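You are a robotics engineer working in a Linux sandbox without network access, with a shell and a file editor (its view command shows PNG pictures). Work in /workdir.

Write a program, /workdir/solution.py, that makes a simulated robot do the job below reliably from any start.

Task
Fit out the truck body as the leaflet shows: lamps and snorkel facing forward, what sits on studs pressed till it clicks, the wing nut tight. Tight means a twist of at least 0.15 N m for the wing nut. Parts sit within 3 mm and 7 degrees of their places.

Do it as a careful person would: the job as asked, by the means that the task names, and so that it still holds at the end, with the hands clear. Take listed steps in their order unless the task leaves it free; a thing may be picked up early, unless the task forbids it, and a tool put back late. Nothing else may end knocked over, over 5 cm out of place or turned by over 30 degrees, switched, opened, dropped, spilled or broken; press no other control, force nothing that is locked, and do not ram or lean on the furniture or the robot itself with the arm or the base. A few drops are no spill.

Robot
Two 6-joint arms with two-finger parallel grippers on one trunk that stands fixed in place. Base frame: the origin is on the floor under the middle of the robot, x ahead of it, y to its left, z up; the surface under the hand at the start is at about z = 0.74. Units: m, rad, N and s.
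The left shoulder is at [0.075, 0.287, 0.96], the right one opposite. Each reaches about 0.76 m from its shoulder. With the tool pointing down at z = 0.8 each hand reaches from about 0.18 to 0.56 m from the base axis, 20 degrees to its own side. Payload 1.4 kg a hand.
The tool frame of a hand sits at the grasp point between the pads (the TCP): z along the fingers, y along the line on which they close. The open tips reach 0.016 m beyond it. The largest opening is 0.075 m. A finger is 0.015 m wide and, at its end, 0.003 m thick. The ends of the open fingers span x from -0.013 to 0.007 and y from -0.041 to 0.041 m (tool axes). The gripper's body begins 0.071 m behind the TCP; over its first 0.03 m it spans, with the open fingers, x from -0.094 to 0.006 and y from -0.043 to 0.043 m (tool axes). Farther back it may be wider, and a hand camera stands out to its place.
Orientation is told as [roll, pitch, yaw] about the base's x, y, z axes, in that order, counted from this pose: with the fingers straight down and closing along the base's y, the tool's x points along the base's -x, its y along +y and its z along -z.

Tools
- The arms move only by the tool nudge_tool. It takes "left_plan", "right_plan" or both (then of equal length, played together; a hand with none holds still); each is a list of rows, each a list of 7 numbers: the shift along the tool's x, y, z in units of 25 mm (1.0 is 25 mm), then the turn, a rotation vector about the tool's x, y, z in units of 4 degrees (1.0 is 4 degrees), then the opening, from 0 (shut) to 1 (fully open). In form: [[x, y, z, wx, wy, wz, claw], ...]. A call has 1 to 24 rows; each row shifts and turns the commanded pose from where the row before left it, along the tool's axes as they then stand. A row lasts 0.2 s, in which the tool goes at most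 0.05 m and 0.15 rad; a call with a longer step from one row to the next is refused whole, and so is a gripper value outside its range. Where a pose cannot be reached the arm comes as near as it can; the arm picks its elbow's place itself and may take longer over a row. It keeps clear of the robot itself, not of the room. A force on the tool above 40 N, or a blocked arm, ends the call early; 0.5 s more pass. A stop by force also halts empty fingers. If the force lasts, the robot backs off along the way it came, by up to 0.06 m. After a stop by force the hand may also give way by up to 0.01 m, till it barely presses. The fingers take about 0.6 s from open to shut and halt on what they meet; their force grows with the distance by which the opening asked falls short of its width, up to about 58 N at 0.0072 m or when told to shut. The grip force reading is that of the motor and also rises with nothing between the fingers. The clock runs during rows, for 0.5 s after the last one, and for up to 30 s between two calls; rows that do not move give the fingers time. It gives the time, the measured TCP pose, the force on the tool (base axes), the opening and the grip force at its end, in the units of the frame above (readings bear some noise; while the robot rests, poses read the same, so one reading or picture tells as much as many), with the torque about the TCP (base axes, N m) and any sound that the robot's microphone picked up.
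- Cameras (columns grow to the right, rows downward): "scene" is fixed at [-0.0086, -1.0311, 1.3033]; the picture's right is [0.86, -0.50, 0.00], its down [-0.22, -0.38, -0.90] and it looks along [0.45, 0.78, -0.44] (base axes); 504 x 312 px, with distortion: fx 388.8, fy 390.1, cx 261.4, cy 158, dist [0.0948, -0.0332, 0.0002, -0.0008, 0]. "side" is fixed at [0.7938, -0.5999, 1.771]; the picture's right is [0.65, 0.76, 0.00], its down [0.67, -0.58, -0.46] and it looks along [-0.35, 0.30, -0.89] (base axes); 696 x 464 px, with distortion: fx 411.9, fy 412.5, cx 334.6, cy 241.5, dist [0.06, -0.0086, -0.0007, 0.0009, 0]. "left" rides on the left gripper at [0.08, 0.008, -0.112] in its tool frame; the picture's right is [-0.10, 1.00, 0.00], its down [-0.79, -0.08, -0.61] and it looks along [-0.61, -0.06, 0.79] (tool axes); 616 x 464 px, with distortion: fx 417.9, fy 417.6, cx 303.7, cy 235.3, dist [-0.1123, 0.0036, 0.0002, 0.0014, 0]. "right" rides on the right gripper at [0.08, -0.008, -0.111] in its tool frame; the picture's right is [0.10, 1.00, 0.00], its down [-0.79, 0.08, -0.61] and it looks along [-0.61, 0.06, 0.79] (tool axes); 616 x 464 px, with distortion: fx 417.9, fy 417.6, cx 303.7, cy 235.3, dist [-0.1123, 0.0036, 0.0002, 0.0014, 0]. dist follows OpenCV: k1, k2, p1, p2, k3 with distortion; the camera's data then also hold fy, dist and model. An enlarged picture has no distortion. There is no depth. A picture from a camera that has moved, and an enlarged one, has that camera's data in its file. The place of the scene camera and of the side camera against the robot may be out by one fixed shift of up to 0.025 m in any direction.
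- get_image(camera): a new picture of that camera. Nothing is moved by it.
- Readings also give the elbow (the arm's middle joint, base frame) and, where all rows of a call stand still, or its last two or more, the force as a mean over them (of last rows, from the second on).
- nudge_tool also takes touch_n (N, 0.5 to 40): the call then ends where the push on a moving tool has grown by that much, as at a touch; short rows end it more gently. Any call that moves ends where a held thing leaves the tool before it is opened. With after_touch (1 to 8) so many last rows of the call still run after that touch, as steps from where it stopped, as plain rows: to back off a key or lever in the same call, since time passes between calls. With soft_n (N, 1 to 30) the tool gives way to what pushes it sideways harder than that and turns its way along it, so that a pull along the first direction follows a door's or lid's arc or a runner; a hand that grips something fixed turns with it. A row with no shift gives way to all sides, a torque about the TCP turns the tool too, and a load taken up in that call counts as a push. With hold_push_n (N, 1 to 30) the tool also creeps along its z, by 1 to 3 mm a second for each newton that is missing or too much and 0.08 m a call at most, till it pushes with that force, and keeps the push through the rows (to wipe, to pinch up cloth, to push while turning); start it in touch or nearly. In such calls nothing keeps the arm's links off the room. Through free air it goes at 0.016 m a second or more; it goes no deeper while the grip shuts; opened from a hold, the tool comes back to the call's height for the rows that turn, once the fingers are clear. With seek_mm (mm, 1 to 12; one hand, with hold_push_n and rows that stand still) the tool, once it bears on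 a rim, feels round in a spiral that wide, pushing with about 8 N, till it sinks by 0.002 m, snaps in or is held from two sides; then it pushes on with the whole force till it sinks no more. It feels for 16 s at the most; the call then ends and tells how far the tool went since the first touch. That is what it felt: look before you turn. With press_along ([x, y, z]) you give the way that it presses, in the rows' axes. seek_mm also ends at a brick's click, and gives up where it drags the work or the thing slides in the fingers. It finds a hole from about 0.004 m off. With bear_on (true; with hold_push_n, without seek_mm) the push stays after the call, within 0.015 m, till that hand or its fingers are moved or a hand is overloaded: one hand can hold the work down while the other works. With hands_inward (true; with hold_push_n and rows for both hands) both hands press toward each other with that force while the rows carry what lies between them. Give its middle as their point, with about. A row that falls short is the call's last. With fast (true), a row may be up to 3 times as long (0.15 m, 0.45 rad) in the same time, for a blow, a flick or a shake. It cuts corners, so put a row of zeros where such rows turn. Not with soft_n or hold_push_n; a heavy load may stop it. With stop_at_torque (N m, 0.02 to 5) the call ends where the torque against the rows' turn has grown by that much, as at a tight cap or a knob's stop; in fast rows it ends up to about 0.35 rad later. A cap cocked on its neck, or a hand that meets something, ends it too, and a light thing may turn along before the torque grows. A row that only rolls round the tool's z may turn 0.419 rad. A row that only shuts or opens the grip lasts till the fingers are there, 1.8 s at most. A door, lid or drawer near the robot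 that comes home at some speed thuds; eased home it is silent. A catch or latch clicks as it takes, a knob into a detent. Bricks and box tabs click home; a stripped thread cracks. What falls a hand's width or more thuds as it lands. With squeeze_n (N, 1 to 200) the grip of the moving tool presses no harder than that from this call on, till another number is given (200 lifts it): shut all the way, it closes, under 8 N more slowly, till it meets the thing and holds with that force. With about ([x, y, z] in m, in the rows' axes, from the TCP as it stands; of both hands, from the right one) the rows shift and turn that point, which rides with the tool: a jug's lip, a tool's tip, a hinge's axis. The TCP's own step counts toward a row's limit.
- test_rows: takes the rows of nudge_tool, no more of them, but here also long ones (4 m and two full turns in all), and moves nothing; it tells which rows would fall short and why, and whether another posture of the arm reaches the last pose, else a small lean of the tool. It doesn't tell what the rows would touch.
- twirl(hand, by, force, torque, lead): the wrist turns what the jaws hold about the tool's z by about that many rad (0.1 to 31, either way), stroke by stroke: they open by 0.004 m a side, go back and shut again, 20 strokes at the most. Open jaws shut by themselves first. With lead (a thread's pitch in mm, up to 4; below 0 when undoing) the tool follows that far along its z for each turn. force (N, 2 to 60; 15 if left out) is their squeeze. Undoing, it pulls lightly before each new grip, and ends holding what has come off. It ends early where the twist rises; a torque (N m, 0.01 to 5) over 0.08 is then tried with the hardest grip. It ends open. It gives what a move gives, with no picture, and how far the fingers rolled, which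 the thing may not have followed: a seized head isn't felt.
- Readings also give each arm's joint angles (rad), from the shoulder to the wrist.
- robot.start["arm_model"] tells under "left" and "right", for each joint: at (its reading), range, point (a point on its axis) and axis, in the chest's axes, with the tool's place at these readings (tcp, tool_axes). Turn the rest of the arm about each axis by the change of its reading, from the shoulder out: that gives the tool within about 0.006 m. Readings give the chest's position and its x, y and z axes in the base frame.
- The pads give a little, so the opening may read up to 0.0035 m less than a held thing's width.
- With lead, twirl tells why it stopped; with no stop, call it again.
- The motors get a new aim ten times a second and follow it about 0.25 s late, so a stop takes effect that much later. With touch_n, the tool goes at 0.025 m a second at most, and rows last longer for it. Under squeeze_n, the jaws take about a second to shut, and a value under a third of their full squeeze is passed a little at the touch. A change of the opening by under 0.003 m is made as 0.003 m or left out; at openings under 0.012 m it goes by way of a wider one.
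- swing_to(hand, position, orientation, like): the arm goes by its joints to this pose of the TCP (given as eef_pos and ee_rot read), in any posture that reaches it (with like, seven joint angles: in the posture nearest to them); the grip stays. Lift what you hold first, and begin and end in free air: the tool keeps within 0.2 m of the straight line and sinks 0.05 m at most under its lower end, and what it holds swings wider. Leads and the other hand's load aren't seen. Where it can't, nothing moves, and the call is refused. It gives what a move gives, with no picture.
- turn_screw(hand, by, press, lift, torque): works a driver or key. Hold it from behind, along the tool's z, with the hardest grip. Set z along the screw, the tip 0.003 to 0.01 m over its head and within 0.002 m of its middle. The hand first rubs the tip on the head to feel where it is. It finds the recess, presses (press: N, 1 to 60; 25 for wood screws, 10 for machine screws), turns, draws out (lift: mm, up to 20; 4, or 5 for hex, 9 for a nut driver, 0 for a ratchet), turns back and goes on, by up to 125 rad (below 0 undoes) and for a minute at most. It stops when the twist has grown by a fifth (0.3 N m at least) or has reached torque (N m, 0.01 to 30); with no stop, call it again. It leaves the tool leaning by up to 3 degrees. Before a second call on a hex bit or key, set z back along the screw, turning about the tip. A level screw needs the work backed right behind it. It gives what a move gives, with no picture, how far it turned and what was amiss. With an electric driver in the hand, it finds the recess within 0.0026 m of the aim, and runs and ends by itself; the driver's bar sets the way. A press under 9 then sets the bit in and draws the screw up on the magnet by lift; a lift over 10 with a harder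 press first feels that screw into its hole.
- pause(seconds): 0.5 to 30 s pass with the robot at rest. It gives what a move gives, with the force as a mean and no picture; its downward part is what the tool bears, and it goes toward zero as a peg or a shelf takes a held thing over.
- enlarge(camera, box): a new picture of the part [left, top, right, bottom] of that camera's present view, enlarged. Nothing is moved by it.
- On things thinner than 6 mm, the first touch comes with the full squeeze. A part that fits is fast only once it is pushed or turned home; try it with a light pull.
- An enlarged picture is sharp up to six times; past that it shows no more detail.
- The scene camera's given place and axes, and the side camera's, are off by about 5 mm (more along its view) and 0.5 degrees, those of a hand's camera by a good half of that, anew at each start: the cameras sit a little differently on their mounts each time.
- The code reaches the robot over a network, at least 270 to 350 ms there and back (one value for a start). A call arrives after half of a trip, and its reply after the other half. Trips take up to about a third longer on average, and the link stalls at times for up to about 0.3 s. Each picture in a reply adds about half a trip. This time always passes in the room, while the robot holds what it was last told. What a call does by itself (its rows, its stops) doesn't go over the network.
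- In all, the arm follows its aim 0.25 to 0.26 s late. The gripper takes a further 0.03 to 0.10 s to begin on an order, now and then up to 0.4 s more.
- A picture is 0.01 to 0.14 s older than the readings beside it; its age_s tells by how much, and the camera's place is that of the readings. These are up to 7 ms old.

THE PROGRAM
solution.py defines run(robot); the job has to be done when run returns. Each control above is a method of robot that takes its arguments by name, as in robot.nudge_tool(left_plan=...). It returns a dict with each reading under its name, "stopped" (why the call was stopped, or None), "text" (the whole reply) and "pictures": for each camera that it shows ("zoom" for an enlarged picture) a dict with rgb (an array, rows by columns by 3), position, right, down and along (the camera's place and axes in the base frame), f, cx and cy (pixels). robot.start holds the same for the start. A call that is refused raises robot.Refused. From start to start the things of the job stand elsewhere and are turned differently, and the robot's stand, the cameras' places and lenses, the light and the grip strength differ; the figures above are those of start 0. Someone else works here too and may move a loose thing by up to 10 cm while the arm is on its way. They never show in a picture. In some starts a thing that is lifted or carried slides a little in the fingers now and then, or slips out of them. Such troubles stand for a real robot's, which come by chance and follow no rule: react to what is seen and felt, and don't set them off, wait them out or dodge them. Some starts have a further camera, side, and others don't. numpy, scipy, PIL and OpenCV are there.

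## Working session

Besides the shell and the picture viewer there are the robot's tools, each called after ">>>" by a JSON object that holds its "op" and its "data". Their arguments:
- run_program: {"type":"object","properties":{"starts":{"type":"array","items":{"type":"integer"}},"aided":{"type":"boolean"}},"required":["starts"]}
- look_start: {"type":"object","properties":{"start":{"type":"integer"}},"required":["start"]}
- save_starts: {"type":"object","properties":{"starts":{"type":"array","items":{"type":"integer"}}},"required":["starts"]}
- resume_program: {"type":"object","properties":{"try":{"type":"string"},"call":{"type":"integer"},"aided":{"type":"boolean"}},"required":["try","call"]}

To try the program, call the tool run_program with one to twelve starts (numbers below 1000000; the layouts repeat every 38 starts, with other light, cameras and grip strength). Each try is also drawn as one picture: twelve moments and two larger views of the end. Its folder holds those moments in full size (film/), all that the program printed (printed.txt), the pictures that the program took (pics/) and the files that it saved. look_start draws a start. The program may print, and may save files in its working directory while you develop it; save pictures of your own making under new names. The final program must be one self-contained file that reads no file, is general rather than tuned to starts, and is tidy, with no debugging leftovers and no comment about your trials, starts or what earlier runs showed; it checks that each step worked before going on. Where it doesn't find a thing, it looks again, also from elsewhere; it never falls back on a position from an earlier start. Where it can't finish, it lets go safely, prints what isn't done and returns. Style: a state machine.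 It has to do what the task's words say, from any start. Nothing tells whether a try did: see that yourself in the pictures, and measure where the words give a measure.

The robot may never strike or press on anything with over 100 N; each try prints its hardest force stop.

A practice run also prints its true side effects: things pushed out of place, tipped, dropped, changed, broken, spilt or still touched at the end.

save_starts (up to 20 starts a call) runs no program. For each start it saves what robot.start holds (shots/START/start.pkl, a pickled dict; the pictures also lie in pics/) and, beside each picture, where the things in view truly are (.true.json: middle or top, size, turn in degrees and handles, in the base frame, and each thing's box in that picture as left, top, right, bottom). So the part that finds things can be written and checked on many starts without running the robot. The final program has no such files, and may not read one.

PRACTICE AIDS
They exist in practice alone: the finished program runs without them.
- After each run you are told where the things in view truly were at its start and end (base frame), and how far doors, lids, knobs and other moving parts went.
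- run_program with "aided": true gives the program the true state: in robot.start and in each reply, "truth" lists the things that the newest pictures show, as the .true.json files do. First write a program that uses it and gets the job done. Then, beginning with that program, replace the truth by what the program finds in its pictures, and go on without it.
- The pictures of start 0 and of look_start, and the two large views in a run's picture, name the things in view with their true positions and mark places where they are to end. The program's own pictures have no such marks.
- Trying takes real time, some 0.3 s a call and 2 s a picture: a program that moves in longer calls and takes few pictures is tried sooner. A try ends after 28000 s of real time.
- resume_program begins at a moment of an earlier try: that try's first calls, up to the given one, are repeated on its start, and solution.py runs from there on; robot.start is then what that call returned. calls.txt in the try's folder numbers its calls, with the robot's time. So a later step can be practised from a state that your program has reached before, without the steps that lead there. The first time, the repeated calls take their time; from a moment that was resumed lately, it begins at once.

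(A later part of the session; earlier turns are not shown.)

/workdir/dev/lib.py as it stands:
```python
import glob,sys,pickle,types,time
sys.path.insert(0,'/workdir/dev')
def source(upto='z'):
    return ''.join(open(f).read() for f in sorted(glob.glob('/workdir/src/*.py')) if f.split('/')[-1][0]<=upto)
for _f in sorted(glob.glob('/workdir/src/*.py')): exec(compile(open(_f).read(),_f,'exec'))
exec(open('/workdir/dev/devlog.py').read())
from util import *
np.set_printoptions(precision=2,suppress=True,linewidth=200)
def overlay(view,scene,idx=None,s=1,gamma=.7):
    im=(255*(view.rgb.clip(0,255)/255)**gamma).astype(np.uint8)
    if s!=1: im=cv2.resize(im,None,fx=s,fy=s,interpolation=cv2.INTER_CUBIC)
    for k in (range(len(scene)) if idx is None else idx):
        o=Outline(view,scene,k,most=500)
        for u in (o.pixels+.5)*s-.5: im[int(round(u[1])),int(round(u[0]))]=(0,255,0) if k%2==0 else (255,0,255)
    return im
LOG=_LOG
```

```bash
cd /workdir; cat tmp/o0.txt; echo; cat tmp/o1.txt; ps aux | grep dry.py | head; wc -l src/*
```

```text
0 OK  17 50s t1978 puts 12  lamp 3.4 [ 0.56 -0.13]->[ 0.44 -0.2 ] tow*3 lax11*2 [ 0.44 -0.2 ]->[ 0.44 -0.24] stroke180/6
1 OK  17 28s t2045 puts 15 P lamp 4.8 [ 0.47 -0.15]->[ 0.38 -0.2 ] tow*2 rescue:cooler stroke180/0
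2 OK  17 43s t2058 puts 15  lamp 4.8 [ 0.41 -0.04]->[0.42 0.16] rescue:fuel can tow*2 rescue:board rescue:nut stroke180/6
3 OK  17 46s t2341 puts 19 P lamp 4.6 [ 0.52 -0.15]->[ 0.44 -0.24] lax11*4 tow*2 shy*2 stroke180/6
4 OK  17 34s t2077 puts 15 P lamp 3.8 [ 0.57 -0.15]->[ 0.38 -0.16] tow*2 stroke180/6
5 OK  17 54s t2863 puts 25 P lamp 3.8 [ 0.51 -0.02]->[ 0.44 -0.08] tow*2 rescue:lamp stroke180/6
6 BAD 0 24s t754 puts 12  pallet 99 [0.58 0.07]->[0.38 0.16]*2 {clear: no way to move the pallet was found}*2 [0.58 0.07]->[ 0.44 -0.16] {clear: no way to move the bull bar was found}
7 OK  17 35s t1998 puts 14 P bull bar 4.8 [ 0.56 -0.01]->[0.42 0.08] lax11 tow*2 stroke180/6
8 BAD 6 34s t803 puts 6  board 99 [0.52 0.01]->[0.44 0.12] tow rescue:board {choose: no way to move the board was found}*3
9 OK  17 45s t2131 puts 16  lamp 5.7 [ 0.49 -0.04]->[0.44 0.16] tow*2 hit:lamp*2 rescue:lamp rescue:nut stroke180/6
10 BAD 5 44s t1314 puts 15 P nut 99 [ 0.57 -0.1 ]->[ 0.38 -0.16] {clear: no way to move the bull bar was found} [ 0.57 -0.1 ]->[0.38 0.16] {clear: no way to move the nut was found} [ 0.57 -0.1 ]->[0.38 0.04] tow {choose: no way to move the board was found}

19 BAD 6 71s t1114 puts 11  lamp 99 [ 0.41 -0.05]->[ 0.4  -0.24]*2 {clear: no way to move the lamp was found} rescue:lamp tow hit:lamp*4 rescue:board*2 {choose: no free place for the board was found}*2
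20 OK  17 37s t2592 puts 22 P lamp 4.6 [ 0.64 -0.12]->[ 0.4 -0.2] tow*2 stroke150/0
21 OK  17 39s t2780 puts 25 P snorkel 5.4 [ 0.62 -0.02]->[ 0.44 -0.12] tow*2 stroke180/6
22 BAD 17 37s t1983 puts 14 P board 99 [ 0.53 -0.14]->[ 0.4  -0.08] tow*2 {choose: no way to move the board was found} stroke180/6
23 BAD 6 25s t1042 puts 10 P pallet 99 [ 0.52 -0.1 ]->[0.4  0.12]*2 {clear: no way to move the pallet was found} tow rescue:lamp {choose: no way to move the board was found}*2
24 BAD 6 30s t1236 puts 13 P board 99 [ 0.54 -0.21]->[ 0.38 -0.24] tow {choose: no way to move the board was found}*3
25 BAD 6 33s t1193 puts 12 P nut 99 [ 0.62 -0.13]->[0.38 0.08]*2 {clear: no way to move the nut was found} tow {choose: no way to move the board was found}*2
26 OK  17 41s t2027 puts 15  lamp 3.3 [ 0.42 -0.17]->[ 0.46 -0.24] rescue:snorkel tow*2 rescue:board stroke180/6
27 BAD 0 18s t496 puts 7 P winch 99 [ 0.54 -0.2 ]->[ 0.38 -0.24] {clear: no way to move the winch was found} [ 0.54 -0.2 ]->[ 0.48 -0.2 ] tow {choose: no way to move the rack was found}*2
28 OK  17 44s t2347 puts 18 P nut 5.0 [ 0.55 -0.14]->[0.42 0.16] tow*2 rescue:tyre stroke180/6
29 OK  17 47s t2416 puts 21 P board 3.8 [ 0.5  -0.23]->[ 0.42 -0.24] shy rescue:board tow*2 rescue:nut stroke180/6
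30 OK  17 47s t2538 puts 23 P nut 4.0 [ 0.53 -0.2 ]->[ 0.42 -0.24] tow*2 stroke180/6
agent    11005  0.0  0.0   4320  2668 ?        S    09:30   0:00 grep dry.py
   192 src/a_geometry.py
   213 src/b_shapes.py
   378 src/c_vision.py
   193 src/d_arm.py
   207 src/e_parts.py
   361 src/f_world.py
   258 src/g_motion.py
   281 src/h_survey.py
   303 src/i_plan.py
   360 src/j_hands.py
   210 src/k_job.py
  2956 total
```

```bash
cd /workdir; cat dev/dry.py
```

```text
exec(open('/workdir/dev/lib.py').read())
import os;os.chdir('/workdir/tmp');LOG['file']=open('/dev/null','w');LOG['cases']=False
LAY=pickle.load(open('/workdir/L.pkl','rb'))
START=pickle.load(open('/workdir/shots/0/start.pkl','rb'))
def layout(i,seed=None):
    W=World(START)
    for n,p in LAY[i]: Thing(W,n,p,spread_of(1,1))
    if seed is not None:
        rng=np.random.default_rng(seed*100+i)
        for a in W.arms.values(): a.errors[:-6]=(rng.normal(size=len(a.DOUBTS))*a.DOUBTS)[:-6]
    return W


# ---- a dry run: the real job with ideal motion and no pictures
EV=[]
def keep(job,tag=''):
    if LOG['t']>9000: raise SystemExit
    LOG['last']=freeze(job)
def truly(t): return ''
def _move(self,arm,postures,free=True):
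    P=np.array(postures);W=self.world;job=self.job
    if len(P):
        if slack(P).min()<-0.035: log('LIMIT',arm.hand,slack(P).min());EV.append('limit')
        P=P.clip(LOWEST,HIGHEST)
        balls=self.bulk(arm);n=len(hand_balls(0))
        obs=[t for t in W.things if not t.rides_on(arm)]
        for t in obs:
            own=job.move is not None and t is job.move.thing and arm.opening==0
            c=clearance(placed(arm.tool(P),balls[:n]),[(t.solid,t.pose)],0).min() if not own else 1
            c2=clearance(placed(arm.tool(P),balls[n:]),[(t.solid,t.pose)],0).min() if len(balls)>n and not getattr(self,'seating',0) else 1
            if c<-0.0008 or c2<-0.0025: log('HIT',arm.hand,t.name,c/MM,c2/MM);EV.append('hit:'+t.name)
        if shyness(forward(arm.hand,P)).min()<-0.004: log('SHY',shyness(forward(arm.hand,P)).min()/MM);EV.append('shy')
        if self.elbow_room(arm,P,balls).min()<-0.01: log('ARMS',self.elbow_room(arm,P,balls).min()/MM);EV.append('arms')
        arm.q=arm.aim=P[-1];arm.read=forward(arm.hand,arm.q);LOG['t']+=.2*len(P)+1.5
Driver.move=_move
Driver.anchor=lambda self,arm:None
def _play(self,arm,aims,**o): return True
Driver.play=_play
def _grip(self,arm,opening,**o):
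    arm.opening=min(opening,OPEN);arm.width=arm.opening if opening>0 else 0 if getattr(self,'poking',0) else self.job.move.grasp.width;LOG['t']+=1.5
Driver.grip=_grip
def jump(driver,arm,tool):
    q,m=arm.posture(tool);driver.move(arm,[q])
def _settle(self,arm,goal,rows,within,tries=8): jump(self,arm,goal);LOG['t']+=4
Driver.settle=_settle
def _look(self,camera,things,*a): LOG['t']+=1;return {t:True for t in things}
Surveyor.look=_look
Surveyor.survey=lambda self:None
Surveyor.search=lambda self:None
World.fuse=lambda *a,**k:None
def _land(self,arm,point,drop,force=0): jump(self.driver,arm,shift(-drop*Z)@arm.pose)
Handler.land=_land
def _enter(self,arm,base,seat,attempt):
    self.hover(arm,base,seat,0);self.driver.seating=1;jump(self.driver,arm,base.pose@seat@inv(arm.held.local));self.driver.seating=0;return True
Handler.enter=_enter
def _press(self,arm,point): self.driver.clicks+=1;return True
Handler.press=_press
def _poke(self,arm,thing,tool):
    self.driver.poking=1;self.driver.grip(arm,0);self.driver.poking=0
    self.go(arm,*[shift(h*Z)@thing.pose@tool for h in (.03,.02)]);self.driver.glide(arm,thing.pose@tool);self.driver.glide(arm,shift(.025*Z)@arm.pose,free=False);self.driver.clicks+=1
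Handler.poke=_poke
def _tow(self,arm,truck,goal):
    hold=inv(truck.pose)@arm.pose
    for p in slide(truck.pose,goal,.015):
        truck.local=p;jump(self.driver,arm,p@hold)
        for t in self.world.things:
            if t.parent is None and t is not truck and clearance(placed(t.pose,t.solid.balls),[(truck.solid,p)],0)<0: EV.append('bulldoze:'+t.name)
    EV.append('tow');self.back_off(arm)
Handler.tow=_tow
def _screw(self,arm,nut,start,angle):
    truck=nut.parent;self.driver.grip(arm,.043);tool=truck.pose@start
    self.go(arm,*[shift(h*Z)@tool for h in (.045,.03,.022)]);self.driver.glide(arm,tool)
    post=nut.pose[:3,3];self.driver.move(arm,arm.posture(wound(tool,post,np.linspace(0,angle,9)))[0])
    EV.append(f'stroke{angle/DEG:.0f}/{lean(arm.pose)/DEG:.0f}');self.driver.glide(arm,shift(.03*Z)@arm.pose,free=False)
Handler.screw=_screw
_log=log
def log(*a):
    if a[0] in('TROUBLE',):
        if not any(e[0]=='{' for e in EV): open(f'/workdir/tmp/tr_{LOG["id"]}.z','wb').write(LOG['last'])
        EV.append('{'+f'{a[1]}: {a[2]}'+'}')
        if sum(e[0]=='{' for e in EV)>=int(os.environ.get('FAILS',4)): raise SystemExit
    if a[0]=='PUT': EV.append('put:'+a[1])
    if a[0]=='PLAN' and len(a)>5: LOG['worst']=max(LOG.get('worst',(0,'')),(round(min(a[5]-a[7],99),1),a[1]))
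    if a[0]=='BERTH' and norm(a[1]-a[2])>0: EV.append(f'{a[1]}->{a[2]}')
    if a[0]=='PLAN rescue': EV.append('rescue:'+a[1])
    _log(*a)
_route=Driver.route
def route2(self,arm,goal,margin=.022):
    r=_route(self,arm,goal,margin)
    if margin<.02 and r is not None: EV.append(f'lax{margin*1000:.0f}')
    if r is None and margin<.006:
        LOG['nr']=LOG.get('nr',0)+1
        open(f'/workdir/tmp/nr_{LOG["id"]}_{LOG["nr"]}.z','wb').write(freeze((self.world,arm.hand,goal)))
    return r
Driver.route=route2
def dry(i,seed):
    LOG['id']=f'{i}_{seed}';LOG['nr']=0
    EV.clear();LOG['t']=0;LOG['worst']=(0,'');LOG['file']=open(f'/workdir/tmp/dry{i}_{seed}.txt','w',buffering=1);t0=time.time()
    job=Job(types.SimpleNamespace(start={}),layout(i,seed));job.driver.robot=None;job.driver.job=job;job.driver.reply={'left_finger_force':0,'right_finger_force':0}
    try:
        with contextlib.redirect_stdout(None): job.run(job.survey)
    except SystemExit: pass
    ev=[f'{k}{"*"+str(n) if n>1 else ""}' for k,n in collections.Counter(e for e in EV if not e.startswith('put:')).items()]
    print(i,'OK ' if len(job.fitted)==17 and not sum(job.failures.values()) else 'BAD',len(job.fitted),f'{time.time()-t0:.0f}s t{LOG["t"]:.0f} puts',sum(e.startswith('put:') for e in EV),'P'*('put:pallet' in EV),LOG['worst'][1],LOG['worst'][0],' '.join(ev),flush=True)
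    return job
if __name__=='__main__':
    for a in sys.argv[2:]:
        for i in range(int(a.split('-')[0]),int(a.split('-')[-1])+1): dry(i,int(sys.argv[1]))
```

```bash
cd /workdir; cat src/i_plan.py
```

```text
# ---------------------------------------------------------------- choosing hands, grasps and ways round

BACK_OFF = 0.04
REGRASP = 1.5  # what it costs to put a thing down and take it anew
BULKY = {'leaflet': 999, 'rack': 4, 'pallet': 1.5, 'tyre': 1.5, 'bull bar': 1.5}  # and to put some things aside
WINGS = Pinch((0, 0, 0), Y, 36, ())  # the fingers' way round the nut's wings
ROUND_THE_NUT = Grasps(Grasp(WINGS, pose(rot_y(tilt * DEG) @ DOWN, 5.5 * MM * Z) @ shift(-0.016 * Z), abs(tilt) / 12) for tilt in (0, 6, -6, 12, -12))


@dataclasses.dataclass
class Move:
    """A thing, as turned by one of its twins, is taken to a place: on its base, or on the table if there is none."""
    thing: Thing
    twin: np.ndarray
    arm: Arm
    grasp: Grasp
    place: np.ndarray
    base: Thing = None
    origin: np.ndarray = None  # where on the table it came from


def lean(tools):
    return np.arccos(np.clip(-tools[..., 2, 2], -1, 1))


def heading_of(place):
    return np.arctan2(place[1, 0], place[0, 0])


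def slide(start, end, pitch):
    """Poses about so far apart that lead from one pose on the table to another."""
    step = np.r_[end[:3, 3] - start[:3, 3], vector_of(end[:3, :3] @ start[:3, :3].T)]
    count = 1 + int((norm(step[:3]) + 0.2 * norm(step[3:])) / pitch)
    return displaced(start, np.arange(1, count + 1)[:, None] / count * step)


def lies_on(thing, pallet):
    return clearance(placed(shift(-0.008 * Z) @ thing.pose, thing.solid.balls), [(pallet.solid, pallet.pose)], 0) < 0.004 and thing.middle[2] > PALLET_Z


def on_post(nut, truck):
    beside, above, tilt = nut.misfit(truck.pose @ seats_of(JOB[-1])[0])
    return nut.parent is truck and beside < 2.5 * MM and above < 10 * MM and tilt < 15 * DEG


def cheapest(options, costs):
    """The option with the least sum of costs. Each option's costs are worked out one by one, and only as long as it may win."""
    pending = [costs(option) for option in options]
    totals = np.array([next(terms) for terms in pending], float)
    while (term := next(pending[totals.argmin()], None)) is not None:
        totals[totals.argmin()] += term
    return options[totals.argmin()]


def strain(arm, tools, rise, fine, force):
    """What it costs an arm to work at each of some tool poses: infinite where it cannot get there, back off and rise."""
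    costs = np.full(len(tools), np.inf)
    rough, margins = backward(arm.hand, tools)
    near = np.flatnonzero(margins > -0.25)
    if len(near):
        at = displaced(tools[near], -arm.errors @ arm.effects(rough[near])[1])
        postures, margins = backward(arm.hand, np.stack([at, at @ shift(-0.025 * Z), shift(rise * Z) @ at], 1))
        margins = (margins + (0, 0.03, 0.03)).min(1)
        good = (margins > 0.06) & (np.abs(postures - postures[:, :1]).max((1, 2)) < 0.6)
        costs[near] = np.where(good, np.clip(1.3 - margins / 0.2, 0, None), np.inf)
        shy = shyness(at[good])
        costs[near[good]] += np.where(shy > 0, np.clip(1.5 - shy / 0.01, 0, None), np.inf)
        costs[near] += ((0.5 if fine else 0.35) / np.maximum(postures[:, 0, 2] - BEND, 0.1)) ** 2  # a stretched arm is unsteady
        if fine:  # and a wrist far from over the work gives way to a push
            points, axes, _ = chain(arm.hand, postures[:, 0])
            ways = np.cross(axes, at[:, None, :3, 3] - points)
            strongest = LONGEST_LEAD / norm((ways * ways[..., 2:] / STIFFNESS[:, None]).sum(1), axis=1)
            costs[near] += np.clip((np.abs(ways[:, 3:5, 2]).max(1) - 0.13) / 0.04, 0, None) + np.clip((force - strongest) / 4, 0, 2.5)
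    return costs + (lean(tools) / ((38 if fine else 70) * DEG)) ** 2


def tightness(spaces, places, obstacles):
    """What it costs to squeeze the hand in between other things."""
    room = clearance(placed(places, spaces), obstacles, TABLE_Z + 0.2 * MM, 0.003)
    return np.where(room > 0.6 * MM, 1 - room / 0.003, np.inf)


class Planner:
    def __init__(self, world):
        self.world, self.arms, self.random = world, list(world.arms.values()), np.random.default_rng(0)
        self.shunned = []   # arms and tool poses at which something went wrong
        self.reserved = []  # solids and poses where nothing may be put down
        self.stubborn = collections.Counter()  # how often each thing could not be put aside

    def costs(self, grasps, places, obstacles, entry=None, force=0):
        """For each arm, pose and grasp, what it costs to take or leave a thing; with an entry, on studs that high, pushing with a force."""
        tools = (places[:, None] @ grasps.tools).reshape(-1, 4, 4)
        lowest = np.array([(grasps.sweeps @ np.float32([*place[2, :3], -1])).min(1) + place[2, 3] for place in places]).ravel()
        costs, which = np.full((len(self.arms), len(tools)), np.inf), np.flatnonzero((lean(tools) < 75 * DEG) & (lowest > TABLE_Z))
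        for row, arm in zip(costs, self.arms):
            row[which] = strain(arm, tools[which], 0.015 + (entry or 0) * MM, entry is not None, force)
        which = np.flatnonzero(np.isfinite(costs).any(0))
        if len(which):
            costs[:, which] += tightness(grasps.sweeps[which % len(grasps)], places[which // len(grasps)], obstacles)
        for row, arm in zip(costs, self.arms):
            which = np.flatnonzero(np.isfinite(row))
            if len(which):
                row[which[clearance(link_balls(arm.hand, backward(arm.hand, tools[which])[0]), obstacles[:-1]) < 0.012]] = np.inf
        for arm, tool in self.shunned:
            costs[self.arms.index(arm)] += 1.5 * np.exp(-(((tools - tool) / (0.6, 0.6, 0.6, 0.03)) ** 2).sum((1, 2)))
        return costs.reshape(len(self.arms), len(places), len(grasps))

    def efforts(self, *task):
        """For each arm and grasp, the least of these costs, and at which pose that is."""
        costs = self.costs(*task)
        return costs.min(1), costs.argmin(1)

    def strokes(self, seat, obstacles):
        """The cost of the easiest stroke that turns the nut on, its arm, the tool's pose at its start, and its angle."""
        places, lengths = seat @ spins(24)[::-1], np.arange(7, 13)
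        costs = self.costs(ROUND_THE_NUT, places, obstacles, 0) + ROUND_THE_NUT.costs
        costs = np.array([np.max([np.roll(costs, -k, 1) for k in range(length + 1)], 0) + (12 - length) / 4 for length in lengths])
        length, arm, start, grasp = np.unravel_index(costs.argmin(), costs.shape)
        return costs.min(), self.arms[arm], places[start] @ ROUND_THE_NUT.tools[grasp], lengths[length] * 15 * DEG

    def rough_grasps(self, thing):
        def feasible(tools):
            low = placed(tools, hand_balls(0.02)[::3]) @ (0, 0, 1, -1)
            return (low.min(1) > carry(thing.pose, thing.solid.corners)[:, 2].min() - 3 * MM) & (np.max([backward(hand, tools)[1] for hand in HANDS], 0) > -0.1)
        return thing.kind.rough_grasps(thing.pose, feasible)

    def table(self):
        """The table's axes, and the corners of a part of it that is sure: where things stood, and to both sides of the leaflet."""
        axes = self.world.grid.pose if self.world.grid else np.eye(4)
        feet = [carry(inv(axes) @ thing.home, thing.solid.corners[(thing.solid.corners @ thing.home[2, :3]).argsort()[:8]]) for thing in self.world.things]
        sides = [carry(inv(axes), leaflet.middle) + 0.56 * side * Y for leaflet in self.world.named('leaflet') for side in SIDES]
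        feet = np.vstack(feet + sides + [carry(inv(axes), self.world.under_hands)])
        return axes, feet.min(0)[:2], feet.max(0)[:2]

    def free_places(self, thing, count, near=None, lies=None):
        """Poses at which a thing could lie free on the table, anywhere or close to some others, and what they cost if narrow or unsteady."""
        solid, (axes, low, high), lies = thing.solid, self.table(), np.array(lies or thing.kind.leavings)
        if near is None:
            tries = count * int(8 + (solid.radius / 0.014) ** 2)
            spots = carry(axes, np.c_[self.random.uniform(low, high, (tries, 2)), np.zeros(tries)])
            rotations = turns(2, self.random.uniform(0, 2 * np.pi, tries)) @ lies[self.random.integers(len(lies), size=tries)]
        else:
            near = near[self.random.integers(len(near), size=4 * count)]
            spots = near[:, :3, :3] @ solid.middle + near[:, :3, 3] + self.random.normal(0, 0.035, (len(near), 3))
            rotations = turns(2, self.random.normal(0, 0.3, len(near))) @ near[:, :3, :3]
        places = resting(solid, rotations, spots)
        balls = placed(places, solid.balls[:60])
        flat = carry(inv(axes), balls[..., :3])[..., :2]
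        reach = cdist(spots[:, :2], [shoulder[:2] for shoulder in SHOULDERS.values()]).min(1)
        room = clearance(balls, self.world.obstacles(thing) + self.reserved, 0, 0.035)
        good = np.flatnonzero(((flat > low) & (flat < high)).all((1, 2)) & (reach > 0.17) & (reach < 0.58) & (room > 0.014))[:count]
        return places[good], 1 - room[good] / 0.035 + 8 * bool(thing.kind.rolls) * (places[good, 2, 2] < 0.5)

    def route(self, things, final, direct=True):
        """The first move of the easiest way for one of some like things to a goal that costs each arm and grasp so much.

        The move has no place if it goes straight there."""
        kind, holding = things[0].kind, things[0].kind.grasps.costs
        takings, twins = map(np.array, zip(*[self.efforts(kind.grasps, thing.pose @ kind.twins, self.world.obstacles(thing), None if thing.parent is None else kind.entry)
                                             for thing in things]))
        if not np.isfinite(takings.min()):
            return self.rescue(things[self.random.integers(len(things))])
        leavings, places, further = [final], [None], np.zeros(1)
        totals = (takings + holding + final)[None] + (0 if direct else np.inf)
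        for count in (60, 30, 30, 60, 30):
            if totals.min() < REGRASP + final.min() + 1 or not np.isfinite(final.min()):
                break
            best = np.argsort(totals.min((1, 2, 3))[1:])[:5] + 1
            best = [places[k] for k in best if np.isfinite(totals[k].min())]
            for place, narrow in zip(*self.free_places(things[0], count, np.array(best) if count < 60 and best else None)):
                leavings.append(self.efforts(kind.grasps, place[None], self.world.obstacles(things[0]) + self.reserved[-1:])[0] + narrow / 4)
                places.append(place)
            stack = np.array(leavings)
            hops = [((leaving + holding)[np.isfinite(leaving)] + stack[:, np.isfinite(leaving)]).min(1, initial=np.inf) for leaving in leavings]
            further = dijkstra(np.array(hops) + REGRASP, indices=0)
            totals = takings + holding + (stack + further[:, None, None])[:, None]
            totals[0] += 0 if direct else np.inf
        where, which, arm, grasp = np.unravel_index(totals.argmin(), totals.shape)
        log('PLAN', things[0].name, 'direct', totals[0].min(), 'best', totals.min(), 'further', further[where], 'take', takings.min(), 'final', final.min(), len(places))  # dev
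        if not np.isfinite(totals.min()):
            raise Trouble(f'no way to move the {things[0].name} was found')
        return Move(things[which], kind.twins[twins[which, arm, grasp]], self.arms[arm], kind.grasps[grasp], places[where])

    def rescue(self, thing):
        """A move that takes a thing, by any rough hold, to where it can be taken properly."""
        grasps, obstacles = self.rough_grasps(thing), self.world.obstacles(thing)
        taking = self.efforts(grasps, thing.pose[None], obstacles)[0] + grasps.costs if grasps else np.full(1, np.inf)
        if not np.isfinite(taking.min()):
            raise Trouble(f'no hold on the {thing.name} was found')
        best = taking.min(0).argsort()[:24]
        grasps, (places, narrow) = Grasps([grasps[k] for k in best]), self.free_places(thing, 100, lies=[settled(thing.kind, thing.pose)[:3, :3]])
        costs = np.array([taking[:, best] + self.efforts(grasps, shift(8 * MM * Z) @ place[None], obstacles)[0] + extra +
                          self.efforts(thing.kind.grasps, place @ thing.kind.twins, obstacles + self.reserved[-1:])[0].min() for place, extra in zip(places, narrow)])
        log('PLAN rescue', thing.name, taking.min(), costs.min(initial=np.inf))  # dev
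        if not np.isfinite(costs.min(initial=np.inf)):
            raise Trouble(f'no free place for the {thing.name} was found')
        where, arm, grasp = np.unravel_index(costs.argmin(), costs.shape)
        return Move(thing, np.eye(4), self.arms[arm], grasps[grasp], places[where])

    def bring(self, things, goals, base=None):
        """The next move that takes one of some like things to one of some poses on a base, or on the table."""
        kind, riders = things[0].kind, [thing for thing in things if thing.parent is not None or base is None]
        final, goal = self.efforts(kind.grasps, goals if base is None else base.pose @ goals, self.world.obstacles(*riders), base and kind.entry, kind.push)
        move = self.route(riders or things, final)
        if move.place is None:
            move.place, move.base = goals[goal[self.arms.index(move.arm), kind.grasps.index(move.grasp)]], base
        return move

    def aside(self, thing, berth):
        """A move that takes a thing off the reserved part of the table, to where it is handy later on."""
        steps = [step for step in JOB if step.name == thing.name]
        ends = berth @ seats_on_truck(steps[0]) if steps else thing.home[None]
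        around = [(KINDS['truck'].solid, berth)] * len(steps[:1]) + [STAND]
        return self.route([thing], self.efforts(thing.kind.grasps, ends, around, thing.kind.entry)[0].clip(None, 3), False)

    # -------- the truck's place

    def lane(self, truck, berth):
        """The space that the truck crosses on its way to a pose."""
        return [(KINDS['berth'].solid, place) for place in slide(truck.pose, berth, 0.03)]

    def in_lane(self, truck, berth):
        """The loose things that the truck would come close to, the topmost first."""
        lane, loose = self.lane(truck, berth), [thing for thing in self.world.things if thing.parent is None and thing is not truck]
        found = [thing for thing in loose if clearance(placed(thing.pose, thing.solid.balls), lane, 0) < (0.002 if thing.name == 'leaflet' else 0.012)]
        return [thing for thing in loose if thing not in found and any(one.name == 'pallet' and lies_on(thing, one) for one in found)] + \
            sorted(found, key=lambda thing: thing.name == 'pallet')

    def load(self, truck, place):
        """The truck and what is on it, were it at another pose."""
        return [(thing.solid, place @ inv(truck.pose) @ thing.pose) for thing in self.world.things if thing.rides_on(truck)]

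    def eases(self, truck):
        """For each loose part, a function that tells what it costs to take it beside some solids in the truck's stead."""
        def ease(thing, rough, solids):
            obstacles = solids + self.world.obstacles(thing, truck)
            least = self.efforts(thing.kind.grasps, thing.pose @ thing.kind.twins, obstacles)[0].min()
            if np.isfinite(least) or not rough():
                return least
            return REGRASP + (self.efforts(rough(), thing.pose[None], obstacles)[0] + rough().costs).min()
        return {thing: functools.partial(ease, thing, functools.cache(functools.partial(self.rough_grasps, thing)))
                for thing in self.world.things if thing.parent is None and any(step.name == thing.name for step in JOB)}

    def reach(self, step, place):
        """What a step costs the arms with the truck at a pose."""
        if step.name == 'nut':
            return self.strokes(place @ seats_of(step)[0], built(place, JOB[:-1]) + [STAND])[0]
        return self.efforts(KINDS[step.name].grasps, place @ seats_on_truck(step), [STAND], 0, KINDS[step.name].push)[0].min()

    def berth(self, truck, steps, urgency):
        """A pose for the truck, and the things to be moved first since they are in its way or would be hemmed in there.

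        The pose frees parts that cannot be taken now, or else suits the next of some steps and the hardest ones."""
        def costs(place):
            yield -REGRASP if place is here else 3 * gap(here, place)[0] + \
                sum(BULKY.get(thing.name, 0.5) + 3 * self.stubborn[thing] ** 2 for thing in self.in_lane(truck, place))
            yield from (weight * min(self.reach(step, place), 8) for step, weight in weights.items() if weight)
            yield from (min(eases[thing](self.load(truck, place)), 60) for thing in eases if not np.isfinite(now[thing]))
        here, heading, eases = truck.pose, heading_of(truck.pose), self.eases(truck)
        weights = {step: max(urgency * (step is steps[0]), {'board': 2, 'nut': 0.3}.get(step.name, 0)) for step in steps}
        now = {thing: ease(self.load(truck, here)) for thing, ease in eases.items()}
        turned = rot_z(np.sign(heading) * np.clip(abs(heading), 85 * DEG, 95 * DEG))
        berth = cheapest([here] + [pose(turned, (x, y, TABLE_Z)) for x in np.arange(0.38, 0.49, 0.02) for y in np.arange(-0.24, 0.25, 0.04)], costs)
        berth = berth if apart(here, berth, 0.02, 6 * DEG) else here
        blockers = [] if berth is here else self.in_lane(truck, berth)
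        hemmed = [thing for thing, ease in eases.items() if thing not in blockers and self.stubborn[thing] < 2 and
                  ease(self.load(truck, berth) if thing.name == 'rack' else built(berth, JOB)) > now[thing] + 2 * REGRASP]
        return berth, blockers + hemmed

    def tow(self, truck, berth):
        """A move that slides the truck to a pose, or as far toward it as one hold allows."""
        grasps, places = truck.kind.grasps, np.array(slide(truck.pose, berth, 0.03))
        costs = [self.efforts(grasps, place[None], self.load(truck, place) + [STAND])[0] for place in places]
        costs = np.maximum.accumulate(np.maximum(costs, self.efforts(grasps, truck.pose[None], self.world.obstacles())[0]))
        costs += grasps.costs + (lean(grasps.tools) / (30 * DEG)) ** 4
        costs[:-1] += 3 + np.arange(len(places) - 1)[::-1, None, None] / 10
        log('PLAN tow', costs.min((1, 2)))  # dev
        if not np.isfinite(costs.min()):
            raise Trouble('no hold on the truck was found')
        far, arm, grasp = np.unravel_index(costs.argmin(), costs.shape)
        return Move(truck, np.eye(4), self.arms[arm], grasps[grasp], places[far])

    def way_out(self, move):
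        """A place on the table for what a hand holds, as it now lies in the fingers."""
        thing, grasps = move.thing, Grasps([Grasp(move.grasp.pinch, inv(move.thing.local))])
        places, narrow = self.free_places(thing, 200)
        costs = narrow + [self.efforts(grasps, place[None], self.world.obstacles(thing))[0][self.arms.index(move.arm), 0] for place in places]
        if np.isfinite(costs.min(initial=np.inf)):
            return places[costs.argmin()]
        if move.origin is None:
            raise Trouble(f'no free place for the {thing.name} was found')
        return move.origin

    def poke(self, thing):
        """The arm, and its tool's pose on a thing, with which to press it home."""
        pokes = thing.kind.pokes
        costs = self.efforts(pokes, thing.pose[None], self.world.obstacles(), 0, thing.kind.push + 4)[0] + lean(pokes.tools) / (25 * DEG)
        if not np.isfinite(costs.min()):
            raise Trouble(f'the {thing.name} cannot be pressed')
        arm, which = np.unravel_index(costs.argmin(), costs.shape)
        return self.arms[arm], pokes.tools[which]
```

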